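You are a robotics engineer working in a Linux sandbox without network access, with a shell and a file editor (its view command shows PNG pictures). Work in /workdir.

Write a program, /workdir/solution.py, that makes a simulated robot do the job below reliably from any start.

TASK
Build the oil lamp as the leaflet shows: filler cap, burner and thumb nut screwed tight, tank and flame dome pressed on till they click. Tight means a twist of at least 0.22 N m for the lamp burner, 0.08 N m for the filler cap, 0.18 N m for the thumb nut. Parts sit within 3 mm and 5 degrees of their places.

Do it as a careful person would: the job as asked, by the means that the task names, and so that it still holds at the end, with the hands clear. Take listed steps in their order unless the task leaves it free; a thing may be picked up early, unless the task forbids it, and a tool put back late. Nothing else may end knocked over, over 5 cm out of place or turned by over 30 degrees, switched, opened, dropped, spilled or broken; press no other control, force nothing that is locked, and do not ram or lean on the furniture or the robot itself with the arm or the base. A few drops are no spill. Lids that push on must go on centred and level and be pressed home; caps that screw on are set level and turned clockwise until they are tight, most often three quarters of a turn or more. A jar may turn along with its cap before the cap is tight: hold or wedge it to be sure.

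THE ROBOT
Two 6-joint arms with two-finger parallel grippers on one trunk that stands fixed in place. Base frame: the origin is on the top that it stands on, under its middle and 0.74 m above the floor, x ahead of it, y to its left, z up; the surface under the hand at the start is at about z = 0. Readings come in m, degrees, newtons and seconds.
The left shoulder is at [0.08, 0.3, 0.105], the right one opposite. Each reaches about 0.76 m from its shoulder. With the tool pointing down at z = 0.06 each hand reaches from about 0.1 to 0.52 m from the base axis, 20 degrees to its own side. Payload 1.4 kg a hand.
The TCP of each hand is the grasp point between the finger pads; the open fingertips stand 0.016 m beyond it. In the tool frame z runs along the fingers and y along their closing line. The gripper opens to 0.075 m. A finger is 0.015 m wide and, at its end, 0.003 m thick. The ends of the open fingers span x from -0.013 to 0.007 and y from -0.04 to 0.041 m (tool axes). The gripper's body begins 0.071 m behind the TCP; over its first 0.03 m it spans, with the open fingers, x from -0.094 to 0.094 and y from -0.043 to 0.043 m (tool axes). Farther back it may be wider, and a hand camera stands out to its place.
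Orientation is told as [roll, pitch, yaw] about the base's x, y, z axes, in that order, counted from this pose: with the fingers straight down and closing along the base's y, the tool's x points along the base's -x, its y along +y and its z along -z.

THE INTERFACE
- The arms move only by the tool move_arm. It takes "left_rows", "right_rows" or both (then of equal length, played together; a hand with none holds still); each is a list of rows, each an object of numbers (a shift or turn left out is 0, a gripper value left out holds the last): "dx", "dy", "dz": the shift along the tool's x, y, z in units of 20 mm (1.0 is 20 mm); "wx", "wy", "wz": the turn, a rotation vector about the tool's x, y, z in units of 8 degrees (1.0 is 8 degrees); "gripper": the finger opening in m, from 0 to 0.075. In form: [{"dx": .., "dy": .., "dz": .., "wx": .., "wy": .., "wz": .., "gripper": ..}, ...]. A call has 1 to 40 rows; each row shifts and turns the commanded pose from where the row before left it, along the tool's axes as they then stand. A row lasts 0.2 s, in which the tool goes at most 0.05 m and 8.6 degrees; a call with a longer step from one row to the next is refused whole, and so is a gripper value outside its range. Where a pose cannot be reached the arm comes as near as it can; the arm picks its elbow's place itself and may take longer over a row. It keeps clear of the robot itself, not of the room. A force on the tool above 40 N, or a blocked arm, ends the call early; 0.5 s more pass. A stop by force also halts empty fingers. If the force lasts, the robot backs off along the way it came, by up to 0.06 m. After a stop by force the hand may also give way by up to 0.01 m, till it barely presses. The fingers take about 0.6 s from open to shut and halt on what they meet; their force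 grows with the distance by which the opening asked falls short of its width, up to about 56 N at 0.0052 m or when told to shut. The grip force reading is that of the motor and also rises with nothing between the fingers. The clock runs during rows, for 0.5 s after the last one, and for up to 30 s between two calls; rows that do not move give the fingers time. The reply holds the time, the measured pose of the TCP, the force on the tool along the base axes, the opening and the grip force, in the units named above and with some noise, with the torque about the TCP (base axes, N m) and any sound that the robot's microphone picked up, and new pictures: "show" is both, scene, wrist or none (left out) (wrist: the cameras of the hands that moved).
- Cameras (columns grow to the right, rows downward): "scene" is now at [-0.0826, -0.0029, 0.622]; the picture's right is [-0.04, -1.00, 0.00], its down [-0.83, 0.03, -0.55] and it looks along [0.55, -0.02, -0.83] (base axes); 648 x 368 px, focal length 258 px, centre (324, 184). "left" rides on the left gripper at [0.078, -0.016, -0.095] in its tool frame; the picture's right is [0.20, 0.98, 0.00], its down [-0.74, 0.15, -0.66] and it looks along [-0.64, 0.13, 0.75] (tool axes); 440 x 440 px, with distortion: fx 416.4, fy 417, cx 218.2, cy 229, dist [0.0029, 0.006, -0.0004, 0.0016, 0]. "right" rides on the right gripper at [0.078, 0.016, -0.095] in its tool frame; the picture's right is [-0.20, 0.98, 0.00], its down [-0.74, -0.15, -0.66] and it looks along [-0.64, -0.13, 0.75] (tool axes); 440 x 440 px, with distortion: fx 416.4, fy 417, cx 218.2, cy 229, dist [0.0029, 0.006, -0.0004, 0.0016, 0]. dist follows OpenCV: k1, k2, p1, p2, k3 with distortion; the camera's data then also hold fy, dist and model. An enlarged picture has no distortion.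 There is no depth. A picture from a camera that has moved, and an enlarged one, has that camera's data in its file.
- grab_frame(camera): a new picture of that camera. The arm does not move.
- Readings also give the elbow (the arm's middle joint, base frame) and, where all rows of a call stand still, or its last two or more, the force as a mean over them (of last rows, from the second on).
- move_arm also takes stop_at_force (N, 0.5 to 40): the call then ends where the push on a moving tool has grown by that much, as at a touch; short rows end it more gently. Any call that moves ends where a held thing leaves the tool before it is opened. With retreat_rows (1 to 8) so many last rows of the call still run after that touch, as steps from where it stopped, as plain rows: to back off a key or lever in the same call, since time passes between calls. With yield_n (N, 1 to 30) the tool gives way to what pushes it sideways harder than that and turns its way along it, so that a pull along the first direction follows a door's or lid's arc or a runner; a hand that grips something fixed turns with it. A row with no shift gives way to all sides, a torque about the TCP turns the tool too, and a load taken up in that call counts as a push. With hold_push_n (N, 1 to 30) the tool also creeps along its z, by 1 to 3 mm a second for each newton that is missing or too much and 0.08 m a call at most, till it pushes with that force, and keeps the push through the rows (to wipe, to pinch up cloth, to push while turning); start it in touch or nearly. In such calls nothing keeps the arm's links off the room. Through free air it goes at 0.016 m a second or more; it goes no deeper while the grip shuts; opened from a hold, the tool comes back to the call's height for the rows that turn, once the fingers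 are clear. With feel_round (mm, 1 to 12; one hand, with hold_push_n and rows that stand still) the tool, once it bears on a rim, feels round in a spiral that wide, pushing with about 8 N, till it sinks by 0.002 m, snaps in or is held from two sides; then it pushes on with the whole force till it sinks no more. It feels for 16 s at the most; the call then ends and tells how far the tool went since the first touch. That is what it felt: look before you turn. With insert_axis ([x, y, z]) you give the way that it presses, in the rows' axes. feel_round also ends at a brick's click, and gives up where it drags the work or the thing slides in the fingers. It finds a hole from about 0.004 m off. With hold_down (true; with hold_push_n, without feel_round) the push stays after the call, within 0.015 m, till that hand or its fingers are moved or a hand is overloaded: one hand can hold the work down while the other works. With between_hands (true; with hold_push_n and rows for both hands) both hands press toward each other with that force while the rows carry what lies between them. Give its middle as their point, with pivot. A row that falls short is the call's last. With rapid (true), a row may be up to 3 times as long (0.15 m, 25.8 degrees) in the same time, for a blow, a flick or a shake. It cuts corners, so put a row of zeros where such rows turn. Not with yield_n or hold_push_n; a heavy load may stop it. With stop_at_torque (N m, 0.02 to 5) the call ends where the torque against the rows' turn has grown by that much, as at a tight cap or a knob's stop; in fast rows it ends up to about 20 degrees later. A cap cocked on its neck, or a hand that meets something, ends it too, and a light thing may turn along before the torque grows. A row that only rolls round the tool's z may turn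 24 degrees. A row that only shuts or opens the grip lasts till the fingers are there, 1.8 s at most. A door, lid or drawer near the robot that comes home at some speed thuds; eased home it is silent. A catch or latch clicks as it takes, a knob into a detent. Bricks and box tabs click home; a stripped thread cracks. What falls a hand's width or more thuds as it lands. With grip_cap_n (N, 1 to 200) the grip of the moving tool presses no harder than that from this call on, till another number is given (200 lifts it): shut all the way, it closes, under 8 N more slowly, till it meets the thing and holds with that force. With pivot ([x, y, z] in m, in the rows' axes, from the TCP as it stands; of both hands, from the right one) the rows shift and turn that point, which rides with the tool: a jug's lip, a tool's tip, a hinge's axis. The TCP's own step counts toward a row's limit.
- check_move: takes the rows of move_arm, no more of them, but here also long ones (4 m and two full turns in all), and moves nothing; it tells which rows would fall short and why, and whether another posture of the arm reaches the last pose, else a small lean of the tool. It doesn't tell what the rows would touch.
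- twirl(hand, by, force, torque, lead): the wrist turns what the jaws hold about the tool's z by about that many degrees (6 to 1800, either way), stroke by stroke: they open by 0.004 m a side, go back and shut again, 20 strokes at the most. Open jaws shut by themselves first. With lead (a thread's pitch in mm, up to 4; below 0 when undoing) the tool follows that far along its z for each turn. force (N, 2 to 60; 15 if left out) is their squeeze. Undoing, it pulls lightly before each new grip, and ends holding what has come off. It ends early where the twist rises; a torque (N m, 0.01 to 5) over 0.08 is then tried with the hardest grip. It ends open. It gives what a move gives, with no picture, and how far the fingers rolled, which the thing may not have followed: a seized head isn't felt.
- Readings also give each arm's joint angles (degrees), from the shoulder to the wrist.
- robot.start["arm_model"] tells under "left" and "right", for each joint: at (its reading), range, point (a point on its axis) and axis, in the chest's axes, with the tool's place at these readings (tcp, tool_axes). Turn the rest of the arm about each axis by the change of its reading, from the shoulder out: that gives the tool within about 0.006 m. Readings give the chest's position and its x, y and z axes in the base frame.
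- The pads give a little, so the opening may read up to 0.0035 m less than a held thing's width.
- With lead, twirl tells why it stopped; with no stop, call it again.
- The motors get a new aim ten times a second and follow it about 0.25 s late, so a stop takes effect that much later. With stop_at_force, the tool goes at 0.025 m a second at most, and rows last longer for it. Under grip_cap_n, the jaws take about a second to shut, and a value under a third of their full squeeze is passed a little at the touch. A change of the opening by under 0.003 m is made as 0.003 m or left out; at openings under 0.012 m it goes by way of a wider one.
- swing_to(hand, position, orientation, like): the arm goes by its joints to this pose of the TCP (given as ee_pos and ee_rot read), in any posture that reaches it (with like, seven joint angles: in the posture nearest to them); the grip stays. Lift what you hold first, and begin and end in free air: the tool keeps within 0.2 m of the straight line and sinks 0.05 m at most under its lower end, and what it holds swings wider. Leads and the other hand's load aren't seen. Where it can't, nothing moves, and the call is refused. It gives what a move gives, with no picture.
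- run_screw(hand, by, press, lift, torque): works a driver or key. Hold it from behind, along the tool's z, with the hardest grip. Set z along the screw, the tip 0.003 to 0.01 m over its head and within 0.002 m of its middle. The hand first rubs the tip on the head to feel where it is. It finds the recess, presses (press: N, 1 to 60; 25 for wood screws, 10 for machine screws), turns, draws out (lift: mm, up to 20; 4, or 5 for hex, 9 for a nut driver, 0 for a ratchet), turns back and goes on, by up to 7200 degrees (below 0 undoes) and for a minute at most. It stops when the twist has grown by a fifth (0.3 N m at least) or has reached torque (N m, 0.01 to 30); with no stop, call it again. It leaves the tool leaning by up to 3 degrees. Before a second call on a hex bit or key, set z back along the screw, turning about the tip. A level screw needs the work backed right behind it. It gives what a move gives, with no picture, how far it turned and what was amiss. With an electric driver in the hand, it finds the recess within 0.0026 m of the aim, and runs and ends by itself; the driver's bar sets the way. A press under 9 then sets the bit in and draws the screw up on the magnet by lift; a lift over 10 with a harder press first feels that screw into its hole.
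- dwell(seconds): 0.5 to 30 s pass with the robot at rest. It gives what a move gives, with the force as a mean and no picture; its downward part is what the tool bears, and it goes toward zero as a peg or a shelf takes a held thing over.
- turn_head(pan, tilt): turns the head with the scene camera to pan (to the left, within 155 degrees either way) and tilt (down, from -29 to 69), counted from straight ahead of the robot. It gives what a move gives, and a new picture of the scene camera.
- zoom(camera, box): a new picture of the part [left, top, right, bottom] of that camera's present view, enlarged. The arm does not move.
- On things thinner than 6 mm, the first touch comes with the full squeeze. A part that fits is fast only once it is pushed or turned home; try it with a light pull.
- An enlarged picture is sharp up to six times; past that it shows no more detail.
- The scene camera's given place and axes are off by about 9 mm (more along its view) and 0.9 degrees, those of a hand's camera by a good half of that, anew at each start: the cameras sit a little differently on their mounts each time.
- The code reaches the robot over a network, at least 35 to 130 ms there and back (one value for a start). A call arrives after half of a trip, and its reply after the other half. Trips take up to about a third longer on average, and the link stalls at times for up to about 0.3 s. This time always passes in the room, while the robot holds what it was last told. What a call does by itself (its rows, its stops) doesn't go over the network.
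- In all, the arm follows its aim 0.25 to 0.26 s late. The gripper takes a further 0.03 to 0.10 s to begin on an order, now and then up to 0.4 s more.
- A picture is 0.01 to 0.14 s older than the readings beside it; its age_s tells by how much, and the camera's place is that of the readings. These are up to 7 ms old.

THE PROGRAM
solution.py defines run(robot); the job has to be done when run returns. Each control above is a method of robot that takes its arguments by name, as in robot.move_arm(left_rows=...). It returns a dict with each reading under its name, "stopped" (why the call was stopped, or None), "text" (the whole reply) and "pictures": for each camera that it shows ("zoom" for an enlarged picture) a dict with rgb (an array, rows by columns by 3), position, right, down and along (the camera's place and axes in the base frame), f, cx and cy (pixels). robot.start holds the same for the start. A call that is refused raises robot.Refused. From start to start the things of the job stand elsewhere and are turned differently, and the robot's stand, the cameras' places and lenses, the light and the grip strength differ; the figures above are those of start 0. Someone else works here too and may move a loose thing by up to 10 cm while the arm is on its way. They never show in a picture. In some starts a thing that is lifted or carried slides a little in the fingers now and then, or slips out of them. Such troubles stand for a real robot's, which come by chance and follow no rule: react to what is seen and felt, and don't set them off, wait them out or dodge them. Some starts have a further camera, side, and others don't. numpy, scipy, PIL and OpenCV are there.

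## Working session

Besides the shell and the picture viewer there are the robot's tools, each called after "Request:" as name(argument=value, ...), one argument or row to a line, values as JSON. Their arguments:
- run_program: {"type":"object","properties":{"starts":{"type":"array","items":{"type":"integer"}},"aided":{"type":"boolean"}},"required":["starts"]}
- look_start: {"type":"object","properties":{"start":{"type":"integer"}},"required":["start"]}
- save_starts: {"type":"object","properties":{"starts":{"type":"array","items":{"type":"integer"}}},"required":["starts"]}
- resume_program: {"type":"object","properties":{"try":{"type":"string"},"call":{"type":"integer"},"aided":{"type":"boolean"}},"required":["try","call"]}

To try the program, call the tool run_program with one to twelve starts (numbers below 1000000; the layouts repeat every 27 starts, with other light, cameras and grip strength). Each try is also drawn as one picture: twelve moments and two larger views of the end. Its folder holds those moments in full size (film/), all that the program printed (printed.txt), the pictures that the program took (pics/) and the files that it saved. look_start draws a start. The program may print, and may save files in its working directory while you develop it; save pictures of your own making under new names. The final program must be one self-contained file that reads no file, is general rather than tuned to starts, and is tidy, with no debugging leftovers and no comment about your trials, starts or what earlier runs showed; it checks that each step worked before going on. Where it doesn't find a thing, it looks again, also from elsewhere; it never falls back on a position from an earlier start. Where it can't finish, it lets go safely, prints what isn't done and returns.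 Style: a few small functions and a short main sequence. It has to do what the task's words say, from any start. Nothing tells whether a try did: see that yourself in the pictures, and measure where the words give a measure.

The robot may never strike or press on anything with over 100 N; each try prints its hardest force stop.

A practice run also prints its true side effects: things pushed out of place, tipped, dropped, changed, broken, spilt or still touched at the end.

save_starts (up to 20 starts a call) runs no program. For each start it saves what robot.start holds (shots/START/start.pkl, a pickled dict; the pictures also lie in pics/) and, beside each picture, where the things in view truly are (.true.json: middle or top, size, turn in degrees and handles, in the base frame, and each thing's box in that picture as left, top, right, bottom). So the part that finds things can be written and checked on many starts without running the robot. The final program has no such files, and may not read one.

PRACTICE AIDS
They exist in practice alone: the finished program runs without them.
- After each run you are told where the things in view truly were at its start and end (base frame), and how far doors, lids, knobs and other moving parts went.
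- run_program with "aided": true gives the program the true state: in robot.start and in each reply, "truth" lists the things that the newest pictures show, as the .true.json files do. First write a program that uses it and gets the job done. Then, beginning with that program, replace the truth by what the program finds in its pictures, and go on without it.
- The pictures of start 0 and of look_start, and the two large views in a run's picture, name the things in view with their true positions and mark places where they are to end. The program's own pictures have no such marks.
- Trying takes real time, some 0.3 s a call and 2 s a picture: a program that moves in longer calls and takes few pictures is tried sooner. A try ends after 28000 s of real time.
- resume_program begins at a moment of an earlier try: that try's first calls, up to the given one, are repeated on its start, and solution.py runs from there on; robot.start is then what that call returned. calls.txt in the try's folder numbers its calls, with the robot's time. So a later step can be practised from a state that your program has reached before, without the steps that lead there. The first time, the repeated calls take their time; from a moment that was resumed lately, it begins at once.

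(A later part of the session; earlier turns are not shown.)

```bash
cd /workdir; cat src/d_arm.py src/e_shop.py
```

```text
from c_vision import *


# ---------------------------------------------------------------- keeping clear

LEVERS = np.radians([0.5, 0.5, 0.45, 0.28, 0.22, 0.16])
PARKED = np.array([0.0, -25, 70, 45, 90, 0])
TABLE = block((-2000, 2000), (-2000, 2000), (-100, 0))
RANDOM = np.random.default_rng(0)


class Obstacles:
    """The blocks of some things as they stand now, and the table's."""

    def __init__(self, world, things):
        blocks = [(thing, world.pose(thing) @ T, *rest) for thing in things for T, *rest in thing.blocks]
        self.owners, poses, halves, rounded = zip((None, *TABLE), *blocks)
        self.views = np.array([inverse(T) for T in poses])
        self.halves, self.rounded = np.array(halves)[:, None], np.array(rounded)

    def gaps(self, points):
        """The distance of each block from each point."""
        at = points @ self.views[:, :3, :3].swapaxes(1, 2) + self.views[:, None, :3, 3]
        at[self.rounded, :, 0], at[self.rounded, :, 1] = length(at[self.rounded, :, :2]), 0
        beyond = np.abs(at) - self.halves
        return length(np.maximum(beyond, 0)) + np.minimum(beyond.max(2), 0)


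class Room:
    """What an arm must keep clear of; its fingers and load may come close to the near things."""

    def __init__(self, arm, gap=None, near=(), but=(), loaded=True):
        world, other = arm.world, arm.other
        self.arm = arm
        self.obstacles = Obstacles(world, [thing for thing in world.placed() if thing is not arm.load and thing not in but])
        self.others = arm_balls(other.name, PARKED if other in but else other.joints(), hand_balls(other.name, other.gap))
        self.balls = hand_balls(arm.name, arm.gap if gap is None else gap)
        if arm.load and loaded:
            points = carry(world.seen_from(arm.hand, arm.load), arm.load.mesh.samples(50))
            self.balls = np.vstack([np.c_[points, np.zeros(50)], self.balls])
        tips = np.arange(len(self.balls) + 2 + len(LINK_BALLS)) < len(self.balls) - len(BODY_BALLS) - len(STALK_BALLS)
        self.lenient = np.array([owner in near for owner in self.obstacles.owners])[:, None] & tips
        self.lenient[[owner is world.things["trunk"] for owner in self.obstacles.owners], -len(LINK_BALLS):2 - len(LINK_BALLS)] = True

    def clearance(self, q):
        balls = arm_balls(self.arm.name, q, self.balls)
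        at, radii = balls[:, :3], balls[:, 3]
        gaps = self.obstacles.gaps(at) - radii
        others = cdist(at, self.others[:, :3]) - radii[:, None] - self.others[:, 3]
        upper = slice(-len(LINK_BALLS), 3 - len(LINK_BALLS))
        own = cdist(at[:len(self.balls)], at[upper]) - radii[:len(self.balls), None] - radii[upper]
        wrist = length(at[-1, :2] - base_of(self.arm.name)[:2]) - 0.07
        return min(np.where(self.lenient & (gaps > -MM), 1, gaps).min(), others.min() - 0.01, 3 * own.min(), 3 * wrist)

    def ease(self, *poses):
        """How easily the tool takes these poses (0 to 15); -inf if it cannot take one."""
        joints = [joints_for(self.arm.name, T) for T in poses]
        room = min(joint_room(self.arm.readings(q)) for q in joints)
        clearance = min(self.clearance(q) for q in joints) if room > 4 else 0
        return min(clearance / 0.002, 10) + min(room / 4, 5) if clearance > 0.004 else -np.inf


class Router:
    """Finds a way between two postures that keeps a margin, or less where the ends force it."""

    def __init__(self, room, start, goal, margin):
        self.room, self.ends, self.margin = room, np.array([start, goal]), margin
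        self.tight = np.array([room.clearance(q) for q in self.ends]) - 2 * MM

    def reach(self, a, b):
        """The farthest posture on the straight way from a to b."""
        way, done, share = length((b - a) * LEVERS), 0.0, 0.0
        while done < 1:
            q = a + share * (b - a)
            needed = min(self.margin, np.min(self.tight + 0.15 * length((self.ends - q) * LEVERS)))
            spare = self.room.clearance(q) - needed
            if spare < 0:
                return a + done * (b - a)
            done, share = share, min(1.0, share + (0.7 * spare + 0.006) / max(way, 1e-6))
        return b

    def sample(self):
        """A posture near the straight way, drawn more or less toward the parked one."""
        q = self.ends[0] + RANDOM.random() * (self.ends[1] - self.ends[0])
        q = q + RANDOM.random() ** 2 * (PARKED - q) * (0, 1, 1, 1, 1, 0) + RANDOM.normal(0, (10, 8, 10, 15, 10, 20))
        return np.clip(q, LOWEST + 6, HIGHEST - 6)

    def way(self):
        start, goal = self.ends
        trees = [[[start]], [[goal]]]
        for attempt in range(600):
            target = self.sample() if attempt else goal
            for tree in trees if attempt % 2 == 0 else trees[::-1]:
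                branch = min(tree, key=lambda branch: length((branch[-1] - target) * LEVERS))
                target = self.reach(branch[-1], target)
                tree.append(branch + [target])
            if trees[0][-1][-1] is trees[1][-1][-1]:
                return self.shortened(trees[0][-1] + trees[1][-1][-2::-1])
        raise Trouble("no free way for the arm")

    def shortened(self, path):
        for rounds in range(3):
            if rounds:
                path = [q for a, b in zip(path, path[1:]) for q in (a, (2 * a + b) / 3, (a + 2 * b) / 3)] + path[-1:]
            kept, i = path[:1], 0
            while i < len(path) - 1:
                i = next(j for j in range(len(path) - 1, i, -1) if j == i + 1 or self.reach(path[i], path[j]) is path[j])
                kept.append(path[i])
            path = kept
        return path


# ---------------------------------------------------------------- an arm

DEAD_BAND = np.array([0.08, 0.15, 0.0, 0.45, 0.5, 0.45])
ROW_UNITS = np.repeat([np.radians(8), 0.02], 3)
OPEN = 0.075


class Arm:
    """Moves one arm to true poses, allowing for the errors and the friction of its joints."""

    def __init__(self, shop, name):
        self.shop, self.world, self.name = shop, shop.world, name
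        start = shop.robot.start
        self.aim = pose_of(start[name + "_ee_pos"], start[name + "_ee_rot"])
        self.hand = self.world.add_hand(name, joints_for(name, self.aim))
        self.camera, self.fingers = self.world.add(Thing(name + " camera")), self.world.add(Thing(name + " fingers"))
        self.camera.lens = lens_of(name, start["pictures"][name])
        self.world.put(self.camera, inverse(self.aim) @ camera_pose(start["pictures"][name]), doubt(0.5, 0.5, 4, 4), self.hand)
        self.world.put(self.fingers, np.eye(4), doubt(), self.hand)
        self.way, self.gap, self.load, self.other = np.zeros(6), -1.0, None, None
        self.read(start)

    def read(self, reply):
        self.world.moved(self.hand, joints_for(self.name, pose_of(reply[self.name + "_ee_pos"], reply[self.name + "_ee_rot"])))
        if abs(reply[self.name + "_finger_gap"] - self.gap) > 0.15 * MM:
            self.gap = reply[self.name + "_finger_gap"]
            self.fingers.mesh = finger_mesh(self.gap)

    def pose(self):
        return self.world.pose(self.hand)

    def joints(self):
        return self.hand.q + self.world.joint_errors(self.hand, self.hand.q)

    def readings(self, q):
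        return q - self.world.joint_errors(self.hand, q) if np.isfinite(q[0]) else q

    def resting_aim(self):
        """The commanded pose at which the arm would stand as it does, pressing on nothing."""
        return tool_pose(self.name, self.hand.q + DEAD_BAND * self.way)

    def play(self, aims, **options):
        """Commands these poses, a row each; the reply's "stopped" also tells of a row that fell short."""
        for first in range(0, len(aims), 40):
            rows = []
            for aim in aims[first:first + 40]:
                step = between(np.eye(4), inverse(self.aim) @ aim) / ROW_UNITS
                rows.append(dict(zip(("wx", "wy", "wz", "dx", "dy", "dz"), step.tolist())))
                self.aim = aim
            reply = self.shop.call("move_arm", **{self.name + "_rows": rows}, **options)
            if reply["stopped"] or "out of reach" in reply["text"]:
                self.aim = self.resting_aim()
                return dict(reply, stopped=reply["stopped"] or "out of reach")
        return reply

    def follow(self, path, rest=2, **options):
        """Goes through true postures, with each joint led by its dead band."""
        aims, last = [self.aim], self.hand.q
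        for q in map(self.readings, path):
            if joint_room(q) < -1.5:
                raise Trouble("a pose is out of reach")
            turning = (np.abs(q - last) > 0.12) | ((q - last) * self.way > 0)
            self.way, last = np.where(turning, np.sign(q - last), self.way), np.where(turning, q, last)
            aims += straight(aims[-1], tool_pose(self.name, q + DEAD_BAND * self.way), 0.045, 8.0)
        return self.play(aims[1:] + aims[-1:] * rest, **options)

    def move(self, path, trust=1.0, **options):
        """Follows a path through free air, and takes the place reached as the new reckoning."""
        reply = self.follow(path, **options)
        self.aim = nudged(self.aim, trust * between(self.aim, self.resting_aim()))
        if reply["stopped"]:
            raise Trouble(f"the {self.name} arm was stopped: {reply['stopped']}")

    def line(self, T, step=0.01):
        return [joints_for(self.name, pose) for pose in straight(self.pose(), T, step)]

    def glide(self, T, **options):
        self.move(self.line(T), **options)

    def travel(self, q, margin=0.02):
        """Goes to a posture round whatever is in the way, with a halt at each corner."""
        if joint_room(self.readings(q)) < 0:
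            raise Trouble("a pose is out of reach")
        way = Router(Room(self), self.joints(), q, margin).way()
        path = []
        for a, b in zip(way, way[1:]):
            rows = int(length((b - a) * LEVERS) / (0.025 if self.load else 0.04)) + 2
            path += [a + (b - a) * (1 - np.cos(np.pi * (i + 1) / rows)) / 2 for i in range(rows)]
        self.move(path)

    def settle(self, T, point=(0, 0, 0), within=0.6 * MM, tries=5):
        """Corrects till a point that rides with the tool is in place; the wrist moves only if it must."""
        for _ in range(tries):
            q, wanted = self.joints(), joints_for(self.name, T)
            wrist = np.abs(wanted - q)[3:] > 0.6
            if not wrist.any() and length(carry(T, point) - carry(self.pose(), point)) < within:
                return
            q[3:] = np.where(wrist, wanted[3:], q[3:])
            for _ in range(2):
                pose, joints, axes = chain(self.name, q)
                at = carry(pose, point)
                q[:3] += np.degrees(np.linalg.solve(np.cross(axes[:3], at - joints[:3]).T, carry(T, point) - at))
            self.move([q], trust=0.6)

    def grip(self, gap, force=200):
        self.shop.call("move_arm", **{self.name + "_rows": [{"gripper": float(min(gap, OPEN))}]}, grip_cap_n=force)

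    def rise(self):
        """Leaves the start pose straight upward, leaning out as far as the wrist needs."""
        T = self.pose()
        outward = turn(2, SIDE[self.name] * self.joints()[0])
        axis = outward[:3, 1]
        heights = np.linspace(T[2, 3], 0.3, 9)[1:]
        self.move([joints_for(self.name, nudged(T, np.r_[-axis * max(z - 0.14, 0) * 4.9, 0, 0, z - T[2, 3]])) for z in heights])


def lens_of(name, data):
    """A camera's name, focal length, centre and picture size."""
    return name, data["f"], np.array([data["cx"], data["cy"]]), np.array(np.shape(data["rgb"])[1::-1])
from d_arm import *


# ---------------------------------------------------------------- looking

RESTS = {"cap": (0, 90, 180), "washer": (0,), "burner": (0, 90, 118), "wick": (90,), "collar": (0, 90, 180),
         "dome": (0, 90, 180), "nut": (0, 90, 180), "chimney": (0, 80, 99, 180), "reflector": (52, 90, -90)}
ANGULAR = ("leaflet", "stand", "tank", "rack", "reflector")
LEAST_FIT = {"glass": 0.2, "black": 0.3}
LEAST_MERIT = {"glass": 0.2, "mirror": 0.42}


def grid(step, xs=(-0.04, 0.74), ys=(-0.76, 0.76)):
    return corners(np.arange(*xs, step), np.arange(*ys, step), [0])


def resting(thing, tilt, yaw):
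    """The thing's pose when it lies on the origin with that tilt."""
    T = turn(2, yaw) @ turn(0, -tilt)
    x, y, _ = carry(T, thing.mesh.centre) * (tilt != 0)
    return shift(-x, -y, -carry(T, thing.mesh.points)[:, 2].min()) @ T


def rests_of(thing, tilts):
    yaws = range(0, 360, 10 if thing.name in ANGULAR else 15)
    return [resting(thing, tilt, yaw) for tilt in tilts for yaw in (yaws if thing.name in ANGULAR or tilt % 180 else [0])]


def doubt_lying(thing, T):
    """How far off a guess of a thing that lies on something may be."""
    if thing.name in ("leaflet", "reflector", "washer") or lean(T) % 180 > 1 or T[2, 3] > 0.005:
        return doubt(2 if thing.name == "leaflet" else 7, 7, 8, 4)
    return doubt(0.1, 6 * (thing.name in ANGULAR), 8, 0.2)


class Shop:
    """The robot with its arms and cameras, and all that it has seen."""

    def __init__(self, robot):
        self.robot, self.world = robot, World()
        self.things = {thing.name: self.world.add(thing) for thing in make_things()}
        self.world.put(self.world.add(make_trunk()), np.eye(4), doubt())
        self.head, self.top = self.world.add(Thing("scene")), self.world.add(Thing("table top"))
        self.arms = [Arm(self, name) for name in SIDE]
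        self.arms[0].other, self.arms[1].other = self.arms[::-1]
        self.troubles = 0

    def call(self, control, **arguments):
        reply = getattr(self.robot, control)(**arguments)
        for arm in self.arms:
            arm.read(reply)
        return reply

    def zoom(self, camera, low, high):
        box = [int(round(v)) for v in (*low, *high)]
        return self.robot.zoom(camera=camera.lens[0], box=box)["pictures"]["zoom"]

    def close_up(self, camera, point, radius):
        """An enlarged picture of what lies within the radius round a point."""
        _, f, centre, size = camera.lens
        at = carry(inverse(self.world.pose(camera)), point)
        half = size / size.min() * np.clip(f * radius / max(at[2], 0.02), size.min() / 10, size.min() / 2 - 1)
        middle = np.clip(at[:2] / max(at[2], 0.02) * f + centre, half, size - half)
        self.world.age(camera)
        return Picture(camera, self.zoom(camera, middle - half, middle + half))

    def overview(self, pan=0, tilt=55):
        """The head's whole view, pieced together from enlarged pictures."""
        data = self.call("turn_head", pan=pan, tilt=tilt)["pictures"]["scene"]
        self.head.lens = _, f, centre, size = lens_of("scene", data)
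        self.world.put(self.head, camera_pose(data), doubt(0.9, 0.9, 8, 8))
        f, centre, whole = 2.8 * f, 2.8 * centre, np.zeros((*(2.8 * size[::-1]).astype(int), 3), np.uint8)
        for corner in itertools.product((0, 0.32, 0.64), repeat=2):
            tile = self.zoom(self.head, size * corner, size * np.add(corner, 0.36))
            k = f / tile["f"]
            M = np.array([[k, 0, centre[0] - k * tile["cx"]], [0, k, centre[1] - k * tile["cy"]]])
            cv2.warpAffine(np.uint8(tile["rgb"]), M, whole.shape[1::-1], whole, cv2.INTER_LINEAR, cv2.BORDER_TRANSPARENT)
        return Picture(self.head, {"rgb": whole, "f": f, "cx": centre[0], "cy": centre[1]})

    def fit(self, picture, thing):
        return self.world.fit(picture, thing, LEAST_FIT.get(thing.colour, 0.38))

    def look(self, arm, point, radius, things=()):
        """Fits these things and all others in a hand's view; tells which of them were seen."""
        picture = self.close_up(arm.camera, point, radius)
        others = [thing for thing in self.things.values() if thing.local is not None and thing not in things]
        seen = [thing for thing in (arm.fingers, *things, *others) if thing.name != "leaflet" and self.fit(picture, thing)]
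        return picture, seen

    # ------------------------------------------------------------ finding

    def floors(self, spots, thing):
        """The spots raised onto the stand, the tank or the rack where one of these lies under them."""
        spots = spots.copy()
        for under in (self.things[name] for name in ("stand", "rack", "tank")):
            if under.local is not None and thing.name not in ANGULAR[:4]:
                T, half, _ = under.blocks[0]
                T = self.world.pose(under) @ T
                inside = np.all(np.abs(carry(inverse(T), spots)[:, :2]) < half[:2], axis=1)
                spots[inside, 2] = T[2, 3] + half[2]
        return spots

    def places(self, thing, step):
        """Rests and spots where the thing may be, the likelier ones first."""
        rack, spots = self.things["rack"], self.floors(grid(step), thing)
        if rack.local is not None and thing.name in ("wick", "washer"):
            holder = corners([0], [0], [8]) if thing.name == "wick" else corners(range(40, 101, 4), range(-20, 21, 4), (9, 18))
            yield rests_of(thing, [0]), carry(self.world.pose(rack), holder * MM)
        tilts = RESTS.get(thing.name, (0,))
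        yield rests_of(thing, tilts[:1]), spots
        if tilts[1:]:
            yield rests_of(thing, tilts[1:]), spots
        if rack.local is not None and thing.name == "reflector":
            yield rests_of(thing, [0]), carry(self.world.pose(rack), [(-0.08, 0.025, 0.069)])

    def find(self, picture, thing):
        """Searches the picture for a thing whose place is not known."""
        step, best, thing.local = 0.008 if thing.name in ANGULAR else 0.004, (0, None), None
        for rests, spots in self.places(thing, step):
            found = self.world.search(picture, thing, rests, spots, step, doubt_lying, 30 if thing.colour == "mirror" else 8)
            best = max([best, *found], key=lambda result: result[0])
            if best[0] > 1.35 * LEAST_MERIT.get(thing.colour, 0.32):
                break
        picture.maps = {"tints": picture.tints()}
        if best[0] > LEAST_MERIT.get(thing.colour, 0.32):
            self.world.put(thing, best[1], doubt_lying(thing, best[1]))
            self.world.fit(picture, thing, 0.2)
        return thing.local is not None

    def measure_top(self, picture):
        """Finds the table's edges, and keeps the arms from going past the far three."""
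        T = self.world.pose(self.things["rack"])
        spots = carry(T, grid(0.01, (-1.2, 1.2), (-1.2, 0.6)))
        at = carry(inverse(self.world.pose(self.head)), spots)
        table = cv2.erode(picture.likeness("table"), np.ones((7, 7), np.uint8))
        on = carry(inverse(T), spots[(picture.read(table, picture.pixels(at)) > 0.5) & (at[:, 2] > 0.2)]) / MM
        (left, front, _), (right, back, _) = np.percentile(on, (0.1, 99.9), axis=0)
        self.top.blocks = [block(xs, ys, (-100, 1500)) for xs, ys in (
            ((left - 500, left - 100), (front + 300, back)), ((right + 10, right + 500), (front, back)),
            ((left, right), (back + 10, back + 500)))]
        self.top.edges = np.array([(left, front), (right, back)]) * MM
        self.world.put(self.top, np.eye(4), doubt(), self.things["rack"])

    def viewpoint(self, arm, point, distances=(0.22, 0.3), hidden=(), worth=lambda way: 0):
        """A posture from which the hand's camera has a clear view of the point."""
        room, sight = Room(arm), Obstacles(self.world, [t for t in self.world.placed() if t not in hidden])
        eye, ray = arm.camera.local[:3, 3], unit(arm.camera.local[:3, 2] + (0.12, 0, 0.1))
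        outward, options = heading(point - base_of(arm.name)), []
        for yaw, tilt, distance in itertools.product(range(-75, 76, 15), range(-20, 51, 10), distances):
            T = turn(2, outward + yaw) @ turn(1, -tilt) @ DOWN
            way = T[:3, :3] @ ray
            T[:3, 3] = point - distance * way - T[:3, :3] @ eye
            ease = room.ease(T)
            if ease > 12:
                line = point - np.arange(0.04, distance, 0.015)[:, None] * way
                clear = min(sight.gaps(line)[1:].min(), (cdist(line, room.others[:, :3]) - room.others[:, 3]).min())
                options.append((ease + min(clear, 0.025) / 0.002 + worth(way) + RANDOM.normal(0, 0.3), joints_for(arm.name, T)))
        return max(options, key=lambda option: option[0]) if options else (-np.inf, None)

    def look_at(self, point, radius, things=(), arms=None, **wishes):
        """Takes the arm with the best view there and looks."""
        (_, q), arm = max(((self.viewpoint(arm, point, **wishes), arm) for arm in arms or self.arms), key=lambda o: o[0][0])
        if q is None:
            raise Trouble("no place to look from")
        arm.travel(q, 0.035)
        return self.look(arm, point, radius, things)

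    def park(self, *arms):
        for arm in arms:
            if length((arm.joints() - PARKED) * LEVERS) > 0.05:
                arm.travel(PARKED)

    def survey(self):
        """Finds every thing anew, or confirms it where it was."""
        self.park(*self.arms)
        picture = self.overview()
        for thing in self.things.values():
            if thing.local is None or not (thing.mounted or self.fit(picture, thing)):
                self.find(picture, thing)
        if self.top.local is None and self.things["rack"].local is not None:
            self.measure_top(picture)

    def get_ready(self):
        """Measures each hand's camera against its fingers, clears the view and looks round."""
        for arm in self.arms:
            for gap in (0.02, OPEN):
                arm.grip(gap)
                self.look(arm, arm.pose()[:3, 3], 1.0)
            arm.rise()
        self.survey()
        for arm in self.arms:
            stand = self.things["stand"]
            for down in (-1, 1):
                self.look_at(carry(self.world.pose(stand), (0, 0, 0.04)), 1.0, [stand], [arm], distances=(0.3, 0.36),
                             hidden=[stand], worth=lambda way: 6 * down * way[2])
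            self.park(arm)
```

```bash
cd /workdir; cat src/f_job.py; cat solution.py; cat dev/har.py dev/fake.py
```

```text
from e_shop import *


# ---------------------------------------------------------------- taking and laying down

Grip = collections.namedtuple("Grip", "points width bite tilt yaws askew force")
ROUND = range(0, 360, 15)
GRIPS = {  # where the pads bear, the width there, how far they reach down (mm), best tilt, choices, squeeze (N)
    "stand": Grip([(42, -32, 19), (-42, -32, 19)], 65.6, 10, 0, (0, 180), (0,), 200),
    "tank": Grip([(0, 0, 34)], 58, 22, 0, (0, 180), (0, -8, 8, -16, 16), 200),
    "cap": Grip([(0, 0, 9)], 24.8, 11, 10, ROUND, (0,), 30),
    "washer": Grip([(0, 0, 2.4)], 50, 2.8, 0, ROUND, (0,), 15),
    "burner": Grip([(0, 0, 12)], 44, 14, 10, ROUND, (0,), 30),
    "wick": Grip([(0, 0, 98)], 9.1, 7, 25, ROUND, (0,), 15),
    "collar": Grip([(0, 0, 12)], 58, 13, 15, ROUND, (0,), 30),
    "dome": Grip([(0, 0, 21.5)], 36, 9, 15, ROUND, (0,), 200),
    "reflector": Grip([(0, 0, 39), (0, 0, 45)], 15.5, 16, 60, (90, -90), (0, -10, 10, -20, 20), 200),
    "nut": Grip([(0, 0, 9.5)], 25.6, 10, 30, ROUND, (0,), 30),
    "chimney": Grip([(0, 0, 141)], 39.8, 26, 42, ROUND, (0,), 30),
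}
PAD = np.array([(x, 0, z) for z in np.arange(-12, 16.1, 0.5) for x in np.arange(-30, 6.1, 0.5)
                if x > np.interp(z, *np.array(FINGER)[:, :2].T)]) * MM
BACK = shift(z=-0.06)


def lifted(part, tool):
    return shift(z=0.042 if part.name == "wick" else 0.02) @ tool


def opening(part, spare=22):
    return min(OPEN, (GRIPS[part.name].width + spare) * MM)


def grasp_pose(part, T, choice):
    """The tool's pose for holding the part, which is at T."""
    point, yaw, tilt, askew = choice
    tool = T @ shift(*np.multiply(point, MM)) @ turn(2, yaw) @ turn(1, -tilt) @ turn(0, askew) @ DOWN
    heights = PAD @ tool[2, :3]
    bite = min(GRIPS[part.name].bite * MM, 1.35 * (tool[2, 3] - carry(T, part.mesh.points)[:, 2].min()))
    return tool @ shift(*-PAD[heights < heights.min() + bite].mean(0))


def squeezed(part, held):
    """The part's pose in the hand once the pads have centred it."""
    points = np.multiply(GRIPS[part.name].points, MM)
    point = points[np.argmin(length(carry(held, points)))]
    normal = unit(held[1, :3] * (1, 1, 0))
    normal = np.round(normal) if part.name in ANGULAR else normal
    lever = np.cross(held[:3, :3] @ normal, (0, 1, 0))
    out = nudged(held, np.r_[unit(lever) * np.arcsin(min(length(lever), 1)), 0, 0, 0])
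    out[:3, 3] += carry(held, point) * (1, 0, 1) - carry(out, point)
    return out


def touching(shop, part, T):
    """The table, the part and whatever it touches at T."""
    obstacles = Obstacles(shop.world, shop.world.placed())
    gaps = obstacles.gaps(carry(T, part.mesh.samples(200))).min(1)
    return {None, part, *(owner for owner, gap in zip(obstacles.owners, gaps) if gap < 5 * MM)}


def takings(shop, part, but=()):
    """Ways to take the part, best first: the arm, the choice of grasp and the part's pose in the hand."""
    T, grip, options = shop.world.pose(part), GRIPS[part.name], []
    near, own = touching(shop, part, T), Obstacles(shop.world, [part])
    shut = hand_balls("left", opening(part, 3))[:2 * len(FINGER_BALLS)]
    rooms = [Room(arm, opening(part), near, [arm.other, *but]) for arm in shop.arms]
    for choice in itertools.product(grip.points, grip.yaws, range(-130, 131, 5), grip.askew):
        slope = (T @ turn(2, choice[1]) @ turn(1, -choice[2]) @ turn(0, choice[3]))[2]
        if slope[2] > 0.45 and abs(slope[1]) < 0.45:
            tool = grasp_pose(part, T, choice)
            held = squeezed(part, inverse(tool) @ T)
            if np.min(own.gaps(carry(T @ inverse(held), shut[:, :3]))[1:] - shut[:, 3]) < -MM:
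                continue
            cost = abs(choice[2] - grip.tilt) / 5 + abs(choice[3]) / 3 + 10 * abs(slope[1]) + (choice[0][2] - grip.points[0][2]) / 4
            for room in rooms:
                ease = room.ease(tool, tool @ BACK, lifted(part, tool))
                if ease > 0:
                    merit = ease - cost + RANDOM.normal(0, 0.1 + min(shop.troubles, 2))
                    options.append((merit, room.arm, choice, held))
    return [option[1:] for option in sorted(options, key=lambda option: -option[0])]


def sight_part(shop, arm, part):
    """Looks at a loose part from close by; it must be about where it was thought to be."""
    before = shop.world.pose(part)
    middle = carry(before, part.mesh.centre)
    picture, seen = shop.look(arm, middle, part.mesh.radius + 0.03, [part])
    if part not in seen:
        raise Trouble(f"the {part.name} is not where it was")


def check_grip(arm, part):
    if not -4.5 < arm.gap / MM - GRIPS[part.name].width < 2:
        raise Trouble(f"the {part.name} is not in the grip")


def take(shop, part, arm, choice):
    """Closes in on the part, looking twice on the way, and grips it."""
    world = shop.world

    def goal():
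        return grasp_pose(part, world.pose(part), choice)

    shop.park(arm.other)
    arm.grip(opening(part))
    arm.travel(joints_for(arm.name, goal() @ BACK))
    sight_part(shop, arm, part)
    arm.glide(goal() @ shift(z=-0.03))
    sight_part(shop, arm, part)
    arm.settle(goal() @ shift(z=-0.02), within=MM)
    arm.glide(goal() @ shift(z=-0.002), stop_at_force=15)
    arm.settle(goal(), within=0.7 * MM)
    arm.grip(0, GRIPS[part.name].force)
    check_grip(arm, part)
    world.put(part, squeezed(part, world.seen_from(arm.hand, part)), doubt(1.5, 1.5, 0.7, 0.7), arm.hand)
    arm.load = part


def lift(shop, arm):
    arm.glide(lifted(arm.load, arm.pose()))
    check_grip(arm, arm.load)


def let_go(shop, arm, parent=None, spare=12):
    """Opens the fingers and draws them back."""
    part, arm.load = arm.load, None
    shop.world.hand_over(part, parent, doubt(1.5, 1.5, 1.5, 1.5))
    arm.grip(opening(part, spare))
    arm.glide(arm.pose() @ shift(z=-0.035))


def free_spots(shop, part, avoid=np.zeros((0, 3))):
    """Spots on the table with room round them for the part and a hand."""
    spots = grid(0.025, (0.1, 0.55), (-0.6, 0.6))
    low, high = shop.top.edges
    on = carry(inverse(shop.world.pose(shop.top)), spots)[:, :2]
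    spots = spots[np.all((on > low + 0.1) & (on < high - 0.1), axis=1)]
    obstacles = Obstacles(shop.world, [thing for thing in shop.world.placed() if thing is not part])
    room = np.minimum(obstacles.gaps(spots + 0.01 * UP)[1:].min(0), cdist(spots, avoid).min(1, initial=1))
    room -= length(part.mesh.points[:, :2]).max()
    return spots[room > 0.025], room[room > 0.025]


def layings(shop, part, avoid):
    """Poses in which to lay the part down so that it is easy to take and mount, best first."""
    spots, room = free_spots(shop, part, avoid)
    here, options = shop.world.pose(part)[:3, 3], []
    bases = [base_of(name) for name in (SIDE if part.name != "reflector" else ["left"])]
    for spot, space in zip(spots, room):
        base = min(bases, key=lambda base: length(spot - base))
        cost = 10 * abs(length((spot - base)[:2]) - 0.33) + 3 * length(spot - here) - 20 * min(space, 0.07)
        for tilt, turned in itertools.product(RESTS.get(part.name, (0,))[:2], range(-150, 181, 30)):
            yaw = heading(spot - base) - 90 * (part.name != "tank") + turned
            options.append((cost + abs(turned) / 100 + 3 * (tilt != RESTS.get(part.name, (0,))[0]), spot, tilt, yaw))
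    return [shift(*spot) @ resting(part, tilt, yaw) for _, spot, tilt, yaw in sorted(options, key=lambda o: o[0])[:1500]]


def set_aside(shop, part, avoid=np.zeros((0, 3))):
    """Moves a loose part to a better place on the table."""
    ways = takings(shop, part)[:40]
    rooms = {arm: Room(arm, opening(part), [None], [arm.other, part]) for arm in shop.arms}
    for T in layings(shop, part, avoid):
        for arm, choice, held in ways:
            tool = T @ inverse(held)
            if tool[2, 2] < -0.5 and rooms[arm].ease(tool, tool @ BACK, lifted(part, tool)) > 9:
                take(shop, part, arm, choice)
                lift(shop, arm)
                return lay_down(shop, arm, T)
    raise Trouble(f"no way to move the {part.name}")


def lay_down(shop, arm, T):
    world, part = shop.world, arm.load

    def goal(height):
        held = world.seen_from(arm.hand, part)
        return shift(z=height) @ (T if part.name in ANGULAR else spun_like(T, planned @ held)) @ inverse(held)

    planned = T @ inverse(world.seen_from(arm.hand, part))
    sight_load(shop, arm)
    arm.travel(joints_for(arm.name, goal(0.04)))
    sight_load(shop, arm)
    arm.glide(goal(0.006))
    arm.settle(goal(0.004), within=1.5 * MM)
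    arm.follow(arm.line(goal(-0.001), 0.003), stop_at_force=8)
    let_go(shop, arm, spare=22)
    world.put(part, T, doubt_lying(part, T))
    sight_part(shop, arm, part)


def sight_load(shop, arm):
    """Measures how the part sits in the hand, where it may have slid."""
    part = arm.load
    check_grip(arm, part)
    for slid in (doubt(1, 1, 0.5, 0.5), doubt(10, 10, 5, 5)):
        shop.world.loosen(part, slid)
        if part in shop.look(arm, arm.pose()[:3, 3], 0.06, [part])[1]:
            return


# ---------------------------------------------------------------- the stand's place

PLATE = np.array([p for p in corners(np.linspace(-81, 81, 9), np.linspace(-79, 79, 9), [8]) if abs(p[:2]).max() > 78]) * MM


def slide_path(start, goal, delay, bow):
    """Poses of the stand on a bowed way from start to goal; it begins to turn after a share of that way."""
    step, times = between(start, goal), np.linspace(0, 1 + delay, 24)
    aside = 4 * bow * np.cross(UP, unit(step[3:]))
    return [nudged(start, np.r_[step[:3] * turned, (step[3:] + aside * (1 - gone)) * gone])
            for turned, gone in zip(np.maximum(times - delay, 0), np.minimum(times, 1))]


def plan_slide(shop):
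    """The path to a place where both arms can work on the lamp, and the parts that lie in the way."""
    world, stand = shop.world, shop.things["stand"]
    start = world.pose(stand)
    obstacles = Obstacles(world, [thing for thing in world.placed() if thing is not stand])
    now, plans = obstacles.gaps(carry(start, PLATE)).min(1), []
    for spot, delay, bow in itertools.product(grid(0.02, (0.19, 0.3), (-0.12, 0.081)), (0, 0.5, 1), (0, -0.04, 0.04)):
        goal = shift(*spot) @ turn(2, heading(spot - base_of("left")) - 62)
        path = slide_path(start, goal, delay, bow)
        swept = np.vstack([carry(T, PLATE) for T in path])
        passing, staying = obstacles.gaps(swept).min(1), obstacles.gaps(carry(goal, PLATE)).min(1)
        tall = np.array([owner is shop.things["chimney"] for owner in obstacles.owners])
        hit = (passing < np.minimum(0.015, now - 0.002) + 0.06 * tall) | (staying < 0.025 + 0.08 * tall)
        blockers = {owner for owner, blocked in zip(obstacles.owners[1:], hit[1:]) if blocked}
        cost = sum(1 if thing.name in GRIPS and thing.name not in ("wick", "washer") else 20 for thing in blockers)
        plans.append((cost + 12 * length(spot - (0.25, 0, 0)) + 0.1 * delay + 5 * abs(bow), path, blockers, swept))
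    return min(plans, key=lambda plan: plan[0])[1:]


def slide_on(shop, path):
    """Drags the stand by a pair of its clips as far along the path as one grasp allows."""
    world, stand, options = shop.world, shop.things["stand"], []
    for arm, choice, held in takings(shop, stand)[:60]:
        room, count = Room(arm, OPEN, [None], [arm.other, stand]), 0
        post = Obstacles(world, [stand])
        for T in path:
            tool = T @ inverse(held)
            if room.ease(tool, tool @ BACK) < 4:
                break
            links = arm_balls(arm.name, joints_for(arm.name, tool), BODY_BALLS)
            if np.min(post.gaps(carry(path[0] @ inverse(T), links[:, :3])) - links[:, 3]) < 0.012:
                break
            count += 1
        options.append((count - len(options) / 20, count, arm, choice))
    if not options or max(count for _, count, _, _ in options) < 3:
        raise Trouble("no way to move the stand")
    _, count, arm, choice = max(options, key=lambda option: option[0])
    take(shop, stand, arm, choice)
    tools = [T @ inverse(world.seen_from(arm.hand, stand)) for T in path[:count]]
    arm.follow([joints_for(arm.name, T) for a, b in zip(tools, tools[1:]) for T in straight(a, b)])
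    arm.play(straight(arm.aim, arm.resting_aim()))
    let_go(shop, arm)
    T = world.pose(stand)
    world.put(stand, shift(*T[:2, 3]) @ turn(2, heading(T[:, 0])), doubt(0.1, 5, 8, 0.2))
    sight_part(shop, arm, stand)
    return path[count - 1:]
import sys; sys.path.insert(0,'/workdir/dev')
from har import *
def run(robot):
    S.raw=True
    shop=Shop(Proxy(robot))
    shop.get_ready();calib(shop);T(report(shop));checkpoint(shop,'ready')
    path,blockers,swept=plan_slide(shop);T('slide',path[-1][:2,3]*1e3,heading(path[-1][:,0]),[b.name for b in blockers])
    for b in blockers: set_aside(shop,b,swept)
    checkpoint(shop,'clear')
    while len(path)>1: path=slide_on(shop,path)
    shop.survey();calib(shop);checkpoint(shop,'stand')
"""dev harness: tracing, checkpoints"""
import sys,time,pickle,os,glob
sys.path[:0]=['/workdir/src','/workdir/dev']
import importlib
import f_job,e_shop,d_arm,c_vision
from f_job import *
try:
    import g_mount
    from g_mount import *
except ImportError: pass
from PIL import Image
np.set_printoptions(precision=1,suppress=True,linewidth=200)
TN={'leaflet':'leaflet','stand':'lamp stand','tank':'oil tank','rack':'lamp wick','reflector':'tin reflector','cap':'filler cap','washer':'cork washer','burner':'lamp burner','wick':'lamp wick','collar':'chimney collar','dome':'flame dome','nut':'thumb nut','chimney':'glass chimney'}
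class S: n=0;f=None;shop=None;truth={};t0=time.time();pics=0;last=None;sim=0;save=True;raw=False
def T(*a):
    if S.f is None: S.f=open('trace.txt','a',buffering=1)
    print(*a,file=S.f)
def extra(r):
    return ' | '.join(l for l in r['text'].split('\n') if l.strip() and not l.startswith(('left_','right_','chest','head pan','truth','time:')) and 'joints allow' not in l and 'pics/' not in l)[:400]
class Proxy:
    def __init__(s,robot): s.r=robot;s.start=robot.start;s.Refused=robot.Refused
    def __getattr__(s,name):
        if name.startswith('__') or name=='r': raise AttributeError(name)
        def f(**kw):
            r=getattr(s.r,name)(**kw);S.n+=1;S.last=r
            for t in r.get('truth',[]) or []: S.truth[t['name']]=t
            if name=='zoom': return r
            h='left' if 'left_rows' in kw or kw.get('hand')=='left' else 'right';rows=kw.get(h+'_rows',[]);S.sim=r.get('time',0)
            o={k:(np.round(v,3).tolist() if not isinstance(v,(bool,str)) else v) for k,v in kw.items() if not k.endswith('rows')}
            T('#%d t%.0f %s %s n%d'%(S.n,S.sim,name.replace('move_arm',''),h[0].upper(),len(rows)),o or '','p',np.array(r[h+'_ee_pos'])*1e3,'F',np.array(r.get(h+'_mean force',r[h+'_wrist_force'])),'M',np.round(r[h+'_torque'],2).tolist(),'g%.1f/%.0f'%(r[h+'_finger_gap']*1e3,r[h+'_grasp_force']),extra(r))
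            return r
        return f
def draw(w,pic,things,rgb,k=1):
    im=np.asarray(rgb).astype(np.uint8).copy()
    for t,ok in things:
        if t.local is None: continue
        P,n=w.edge_points(pic,t,160);uv=pic.pixels(carry(w.seen_from(pic.camera,t),P))
        for u in np.round(uv).astype(int): im[u[1]-1:u[1]+1,u[0]-1:u[0]+1]=(0,255,255) if ok else (255,0,0)
    return im
_zoom=Shop.zoom
def zoom(s,*a):
    d=_zoom(s,*a);S.data=d;return d
Shop.zoom=zoom
_fit=Shop.fit;FITS=[]
def fit(s,pic,th):
    b=s.world.seen_from(pic.camera,th);q=_fit(s,pic,th);a=s.world.seen_from(pic.camera,th)
    if q: FITS.append((th,'%s %.2f/%.1f'%(th.name.split()[-1],q,1e3*length(carry(a,th.mesh.centre)-carry(b,th.mesh.centre)))))
    return q
Shop.fit=fit
_look=Shop.look
def look(s,arm,point,radius,things=()):
    FITS.clear()
    if S.raw: pre=pickle.dumps(s.world)
    pic,seen=_look(s,arm,point,radius,things);miss=[t for t in things if t not in seen]
    T('  #%d look %s:'%(S.n,arm.name[0].upper()),', '.join(f for _,f in FITS),'MISS '+' '.join(t.name for t in miss) if miss else '')
    if S.save: Image.fromarray(draw(s.world,pic,[(t,1) for t in seen]+[(t,0) for t in miss],S.data['rgb'])).save('v%03d.jpg'%S.n,quality=88)
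    if S.raw or miss: pickle.dump((pre if S.raw else pickle.dumps(s.world),arm.camera.name,S.data,[t.name for t in things]),open('raw%03d.pkl'%S.n,'wb'))
    return pic,seen
Shop.look=look
_survey=Shop.survey;_over=Shop.overview
def overview(s,*a,**k):
    S.ov=_over(s,*a,**k);return S.ov
Shop.overview=overview
def survey(s,*a,**k):
    try: return _survey(s,*a,**k)
    finally:
        if getattr(S,'ov',None) is not None:
            Image.fromarray(draw(s.world,S.ov,[(t,1) for t in s.things.values()],S.ov.rgb)).save('v%03d_survey.jpg'%S.n,quality=85);S.ov=None
        T('  survey',report(s))
Shop.survey=survey
_find=Shop.find
def find(s,pic,th,*a,**k):
    t=time.time();r=_find(s,pic,th,*a,**k)
    if not r or S.n>40: T('  find',th.name,r,'%.1fs'%(time.time()-t))
    return r
Shop.find=find
def report(s):
    o=[]
    for n,t in s.things.items():
        if t.local is None: o.append(n+' ?');continue
        P=s.world.pose(t);c=carry(P,t.mesh.centre);tr=S.truth.get(TN[n])
        o.append('%s %s'%(n,np.round((c-(tr['centre'] if tr and n not in('rack','leaflet') else 0))*1e3).astype(int).tolist())+(' L%d'%lean(P) if lean(P)>3 else ''))
    return '; '.join(o).replace(', ',',')
def traced(mod,name,show=lambda *a,**k:''):
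    f=getattr(mod,name)
    def g(*a,**k):
        T('>',name,*[x.name for x in a if hasattr(x,'name')],*[x for x in a if isinstance(x,tuple) and len(x)==4],'(real %.0fs)'%(time.time()-S.t0));return f(*a,**k)
    for m in (f_job,sys.modules.get('g_mount'),sys.modules[__name__]):
        if m and hasattr(m,name): setattr(m,name,g)
for n in('take','lay_down','let_go','slide_on','set_aside'): traced(f_job,n)
def checkpoint(shop,tag,**kw):
    r=shop.robot;shop.robot=None
    pickle.dump((shop,S.n,S.truth,kw),open('cp_%s.pkl'%tag,'wb'));shop.robot=r;T('== checkpoint',tag,'call',S.n)
def restore(robot,run,tag):
    shop,S.n,S.truth,kw=pickle.load(open('/workdir/runs/%s/cp_%s.pkl'%(run,tag),'rb'));shop.robot=Proxy(robot)
    for n,t in shop.things.items():
        new={x.name:x for x in make_things()}[n];t.mesh,t.blocks=new.mesh,new.blocks
    return shop
def calib(shop):
    for a in shop.arms:
        x=shop.world.x;sd=np.sqrt(np.diag(shop.world.P))
        T('  calib',a.name,np.degrees(x[a.hand.slot][:6]).round(2).tolist(),'sd',np.degrees(sd[a.hand.slot][:6]).round(2).tolist(),'cam',np.degrees(x[a.camera.slot][:3]).round(2).tolist(),(x[a.camera.slot][3:]*1e3).round(1).tolist())
"""kinematic stand-in robot with the true world given: checks the planning code only"""
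from har import *
def make(start):
    import json
    p=pickle.load(open('/workdir/shots/%d/start.pkl'%start,'rb'))
    L=pickle.load(open('/workdir/runs/013_start%d/log.pkl'%start,'rb'));tr={t['name']:t for e in L[:2] for t in e['truth']}
    class R: start=p
    shop=Shop(R);w=shop.world
    for n,th in shop.things.items():
        t=tr[TN[n]]
        X=shift(*t['centre'])@turn(2,t['yaw'])@turn(0,-t['tilt'])@shift(*-th.mesh.centre) if n=='reflector' else shift(*t['centre'][:2],0 if n=='rack' else t['centre'][2]-t['size'][2]/2)@turn(2,t['yaw'])
        if n=='washer' and t['tilt']>5: X=shift(*t['centre'][:2],.018)
        w.put(th,X,doubt())
    for a in shop.arms: a.hand.q=PARKED.copy()
    shop.top.edges=np.array([(-.4,-.5),(1,.3)]);w.put(shop.top,np.eye(4),doubt(),shop.things['rack'])
    return shop
STARTS=(0,1,2,3,4,6,7,8,9,10,11,12)
if __name__=='__main__':
  for s in STARTS:
    shop=make(s);t=time.time();path,bl,sw=plan_slide(shop);o=['%d'%s,path[-1][:2,3]*1e3,[b.name for b in bl],'%.1fs'%(time.time()-t)]
    for n in GRIPS:
        t=time.time();W=takings(shop,shop.things[n]);o.append('%s:%d'%(n[:4],len(W))+(W[0][0].name[0].upper()+'%d'%W[0][1][2] if W else '!!!'))
        if W:
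            a=W[0][0];q=joints_for(a.name,grasp_pose(shop.things[n],shop.world.pose(shop.things[n]),W[0][1])@BACK)
            try: o[-1]+='/%d'%len(Router(Room(a),PARKED,q,.02).way())
            except Trouble: o[-1]+='/NOWAY'
    print(*o,'%.1fs'%(time.time()-t))
```

View /workdir/start0/pics/000_scene.png

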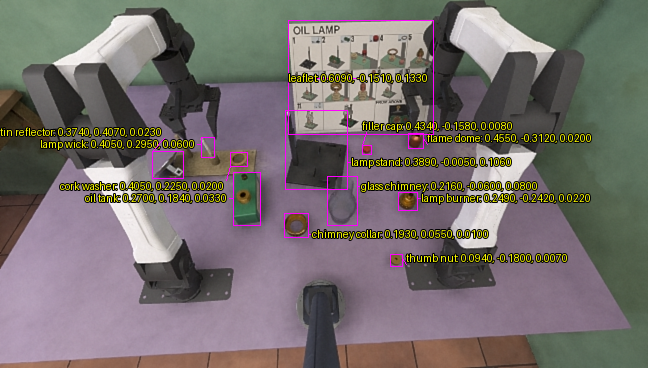

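```bash
cd /workdir; ls runs | tail -20; ls runs/014_start4 runs/014_start0; cat runs/014_start4/trace.txt | cut -c1-260; df -h /workdir | tail -1; free -m
```

```text
010_start0
010_start4
010_start6
010_start7
011_start0
012_start0
013_start0
013_start1
013_start10
013_start11
013_start12
013_start2
013_start3
013_start4
013_start6
013_start7
013_start8
013_start9
014_start0
014_start4
runs/014_start0:
calls.txt
film
film.png
pics
printed.txt
raw002.pkl
raw004.pkl
raw007.pkl
raw009.pkl
solution.py
trace.txt
v002.jpg
v004.jpg
v007.jpg
v009.jpg
v022_survey.jpg

runs/014_start4:
calls.txt
film
film.png
pics
printed.txt
raw002.pkl
raw004.pkl
raw007.pkl
raw009.pkl
solution.py
trace.txt
v002.jpg
v004.jpg
v007.jpg
v009.jpg
v022_survey.jpg
#1 t1  L n1 {'grip_cap_n': 200} p [399.7 296.2 129.9] F [0.2 0.  0.2] M [-0.01, 0.0, -0.01] g20.1/0 
  #2 look L: fingers 0.43/2.3 
#3 t2  L n1 {'grip_cap_n': 200} p [399.6 296.  129.9] F [-0.1 -0.1  0. ] M [0.03, 0.01, 0.0] g75.1/0 
  #4 look L:  
#5 t5  L n10  p [399.3 297.2 303.2] F [ 0.8 -0.4  1.6] M [-0.03, 0.03, 0.0] g75.1/0 
#6 t6  R n1 {'grip_cap_n': 200} p [ 399.2 -296.2  130.7] F [-0.1 -0.1 -0.3] M [0.02, -0.01, 0.0] g19.7/0 
  #7 look R: fingers 0.62/6.9 
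#8 t7  R n1 {'grip_cap_n': 200} p [ 399.5 -296.3  130.9] F [0.2 0.  0.2] M [0.02, -0.02, -0.01] g75.1/0 
  #9 look R: fingers 0.62/0.5 
#10 t10  R n10  p [ 398.5 -297.6  304.7] F [ 0.8 -0.1  1.2] M [0.01, 0.03, -0.01] g75.1/0 
#11 t13  L n12  p [337.7 304.2 518.6] F [-0.  -0.2 -1.3] M [0.0, 0.07, 0.01] g75.1/0 
#12 t16  R n12  p [ 338.5 -301.2  517.6] F [ 0.2 -0.1 -0.9] M [0.02, 0.01, 0.0] g75.1/0 
#13 t17 turn_head R n0 {'pan': 0, 'tilt': 55} p [ 338.1 -300.9  518.8] F [-0.7 -0.1  1.8] M [0.01, 0.05, 0.0] g75.1/0 
  find reflector False 25.8s
  survey leaflet [600,-105,139]; stand [1,-6,-1]; tank [0,-2,0]; rack [409,297,49]; cap [-1,-6,-1]; washer [10,0,-10]; burner [-6,-4,-4] L143; wick [3,-3,-1]; collar [-3,-6,0]; dome [-2,-7,0]; nut [-3,-3,0]; chimney [-4,-8,0]; reflector ?
/dev/vda        252G  2.5G   79G   4% /
               total        used        free      shared  buff/cache   available
Mem:            3984         317        3492          13         396        3666
Swap:              0           0           0
```

```bash
cd /workdir; cat dev/s1.py dev/s4.py dev/tile.py; cat runs/013_start4/solution.py; ls runs/013_start4 runs/013_start4/pics | head -50
```

```text
from dims import *
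TN={'leaflet':'leaflet','stand':'lamp stand','tank':'oil tank','rack':'lamp wick','reflector':'tin reflector','cap':'filler cap','washer':'cork washer','burner':'lamp burner','wick':'lamp wick','collar':'chimney collar','dome':'flame dome','nut':'thumb nut','chimney':'glass chimney'}
def mosaic(L):
    p=L[1]['pictures']['scene'];f=p['f']*3;c=(np.array([p['cx'],p['cy']])+.5)*3-.5
    out=cv2.resize(np.asarray(p['rgb']).astype(np.uint8),None,fx=3,fy=3,interpolation=cv2.INTER_CUBIC)
    for e in L[2:8]:
        z=e['pictures']['zoom'];k=f/z['f'];M=np.array([[k,0,c[0]-k*z['cx']],[0,k,c[1]-k*z['cy']]])
        cv2.warpAffine(np.asarray(z['rgb']).astype(np.uint8),M,out.shape[1::-1],out,cv2.INTER_CUBIC,cv2.BORDER_TRANSPARENT)
    return dict(p,rgb=out,f=f,cx=c[0],cy=c[1])
def truepose(th,t):
    if th.name=='reflector': return shift(*t['centre'])@turn(2,t['yaw'])@turn(0,-t['tilt'])@shift(*-th.mesh.centre)
    return shift(*t['centre'][:2],0 if th.name=='rack' else t['centre'][2]-t['size'][2]/2)@turn(2,t['yaw'])
if __name__=='__main__':
  S={}
  for s in(0,1,2,3,4,6,7,8,9,10,11,12):
    L=log('013_start%d'%s);tr={t['name']:t for e in L[:2] for t in e['truth']};d=mosaic(L)
    w=World();cam=w.add(Thing('head'));w.put(cam,camera_pose(d),doubt(.9,.9,8,8));pic=Picture(cam,d);T=[w.add(t) for t in make_things()];o=[]
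    for th in T: w.put(th,truepose(th,tr[TN[th.name]]),doubt(10,10,5,5) if th.name in('reflector','washer') else doubt(0,.5,.5))
    for th in T:
        q=w.fit(pic,th,0);o.append(q)
        X=w.seen_from(cam,th);P=carry(X,th.mesh.surface(inverse(X)[:3,3],150));P=P[w.in_sight(pic,P)]
        S.setdefault(th.name,[]).append(pic.read(pic.tints(),pic.pixels(P)))
    print(s,np.array(o),cam.table,tr['tin reflector']['tilt'],tr['cork washer']['tilt'],(w.x[:6]*[57,57,57,1e3,1e3,1e3]).round(1))
  for n,v in S.items(): print('%-9s'%n,np.percentile(np.vstack(v),[10,50,90],axis=0).T.ravel())
from s1 import *
def grid(step,xs=(-0.02,0.72),ys=(-0.72,0.72)): return corners(np.arange(*xs,step),np.arange(*ys,step),[0])
def lying(th,R):
    T=R.copy();c=carry(R,th.mesh.centre);T[:3,3]=-c[0],-c[1],-carry(R,th.mesh.points)[:,2].min();return T
ims=[]
for s in map(int,sys.argv[1:]):
    L=log('013_start%d'%s);tr={t['name']:t for e in L[:2] for t in e['truth']};d=mosaic(L)
    w=World();cam=w.add(Thing('head'));w.put(cam,camera_pose(d),doubt(.9,.9,8,8));pic=Picture(cam,d);T=[w.add(t) for t in make_things()]
    for th in T[1:4]+T[5:]+T[4:5]: w.put(th,truepose(th,tr[TN[th.name]]),doubt(10,10,5,5) if th.name in('reflector','washer') else doubt(0,.5,.5));q=w.fit(pic,th,0)
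    TT=w.pose(th);low=carry(TT,th.mesh.points)[:,2].min();X=w.seen_from(cam,th);P,N=w.edge_points(pic,th,120)
    sc=[match(pic,pic.pixels(carry(X,P)),N,b) for b in(2,3,4,6)]
    uv=pic.pixels(carry(X,th.mesh.centre)).astype(int);ims.append(draw(w,pic,[th],d['rgb'])[2*uv[1]-150:2*uv[1]+150,2*uv[0]-150:2*uv[0]+150]);th.local=None
    rests=[lying(th,turn(2,a)@turn(0,-t)) for a in range(0,360,15) for t in(52,90)]
    G=w.guesses(pic,th,rests,grid(.008),.008);i=np.argmin([apart(th.mesh,g[1],TT) for g in G[:400]])
    print(s,'q %.2f low %.1f lean %.0f'%(q,low*1e3,lean(TT)),np.array(sc),'best %.2f 20th %.2f'%(G[0][0],G[20][0]),'true rank',i,'%.2f %.0fmm'%(G[i][0],1e3*apart(th.mesh,G[i][1],TT)));LOGS.clear()
sheet(ims,cols=4)
import sys,glob
from PIL import Image,ImageDraw
def tile(files,cols=3,out='/tmp/o.png',scale=1.0,rot=0):
    ims=[Image.open(f).convert('RGB').rotate(rot) for f in files]
    if scale!=1: ims=[m.resize((int(m.width*scale),int(m.height*scale)),Image.LANCZOS) for m in ims]
    w=max(m.width for m in ims);h=max(m.height for m in ims)
    W=Image.new('RGB',(w*min(cols,len(ims)),h*((len(ims)+cols-1)//cols)))
    for i,m in enumerate(ims):
        ImageDraw.Draw(m).text((2,2),files[i].split('/')[-1][:-4],fill=(255,255,0));W.paste(m,((i%cols)*w,(i//cols)*h))
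    W.save(out)
if __name__=='__main__':
    a=sys.argv[1:];kw={}
    while a[0][0]=='-':
        k=a.pop(0);v=a.pop(0)
        kw[{'-c':'cols','-o':'out','-s':'scale','-r':'rot'}[k]]=v if k=='-o' else float(v) if k=='-s' else int(v)
    tile(a,**kw)
import sys,time; sys.path.insert(0,'/workdir/dev')
from lib0 import *
def run(robot):
    keep(robot.start,'start')
    for h in SG:
        A=Arm(robot,h);T=A.cmd;q=ik(h,T);az=q[0]*SG[h];P=[]
        for i in range(1,9):
            z=T[2,3]+(0.3-T[2,3])*i/8;t=max(0,(z-.14)/.16*45)
            P.append(pose(rz(az)@ry(-t)@rz(-az)@T[:3,:3],[T[0,3],T[1,3],z]))
        A.play(P);A.jnt(fk(h,np.array([0,-45,120,-10,90,0.])))
    r=robot.turn_head(pan=0,tilt=55);keep(r,'all');p=r['pictures']['scene'];C=campose(p)
    for i,(x,y) in enumerate([(x,y) for x in(.18,.45) for y in(.33,0,-.33)]):
        X=(np.array([x,y,.03])-C[:3,3])@C[:3,:3];uv=X[:2]/X[2]*p['f']+[p['cx'],p['cy']];w=.29/X[2]*p['f']*np.array([1,368/648]);uv=np.clip(uv,w,np.array([648,368])-w)
        keep(robot.zoom(camera='scene',box=[int(v) for v in(*(uv-w),*(uv+w))]),f'z{i}')
    dump()
runs/013_start4:
all_scene.png
calls.txt
film
film.png
log.pkl
pics
printed.txt
solution.py
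start_left.png
start_right.png
start_scene.png
z0_zoom.png
z1_zoom.png
z2_zoom.png
z3_zoom.png
z4_zoom.png
z5_zoom.png

runs/013_start4/pics:
000_left.json
000_left.png
000_right.json
000_right.png
000_scene.json
000_scene.png
006_scene.json
006_scene.png
007_zoom.json
007_zoom.png
008_zoom.json
008_zoom.png
009_zoom.json
009_zoom.png
010_zoom.json
010_zoom.png
011_zoom.json
011_zoom.png
012_zoom.json
012_zoom.png
```

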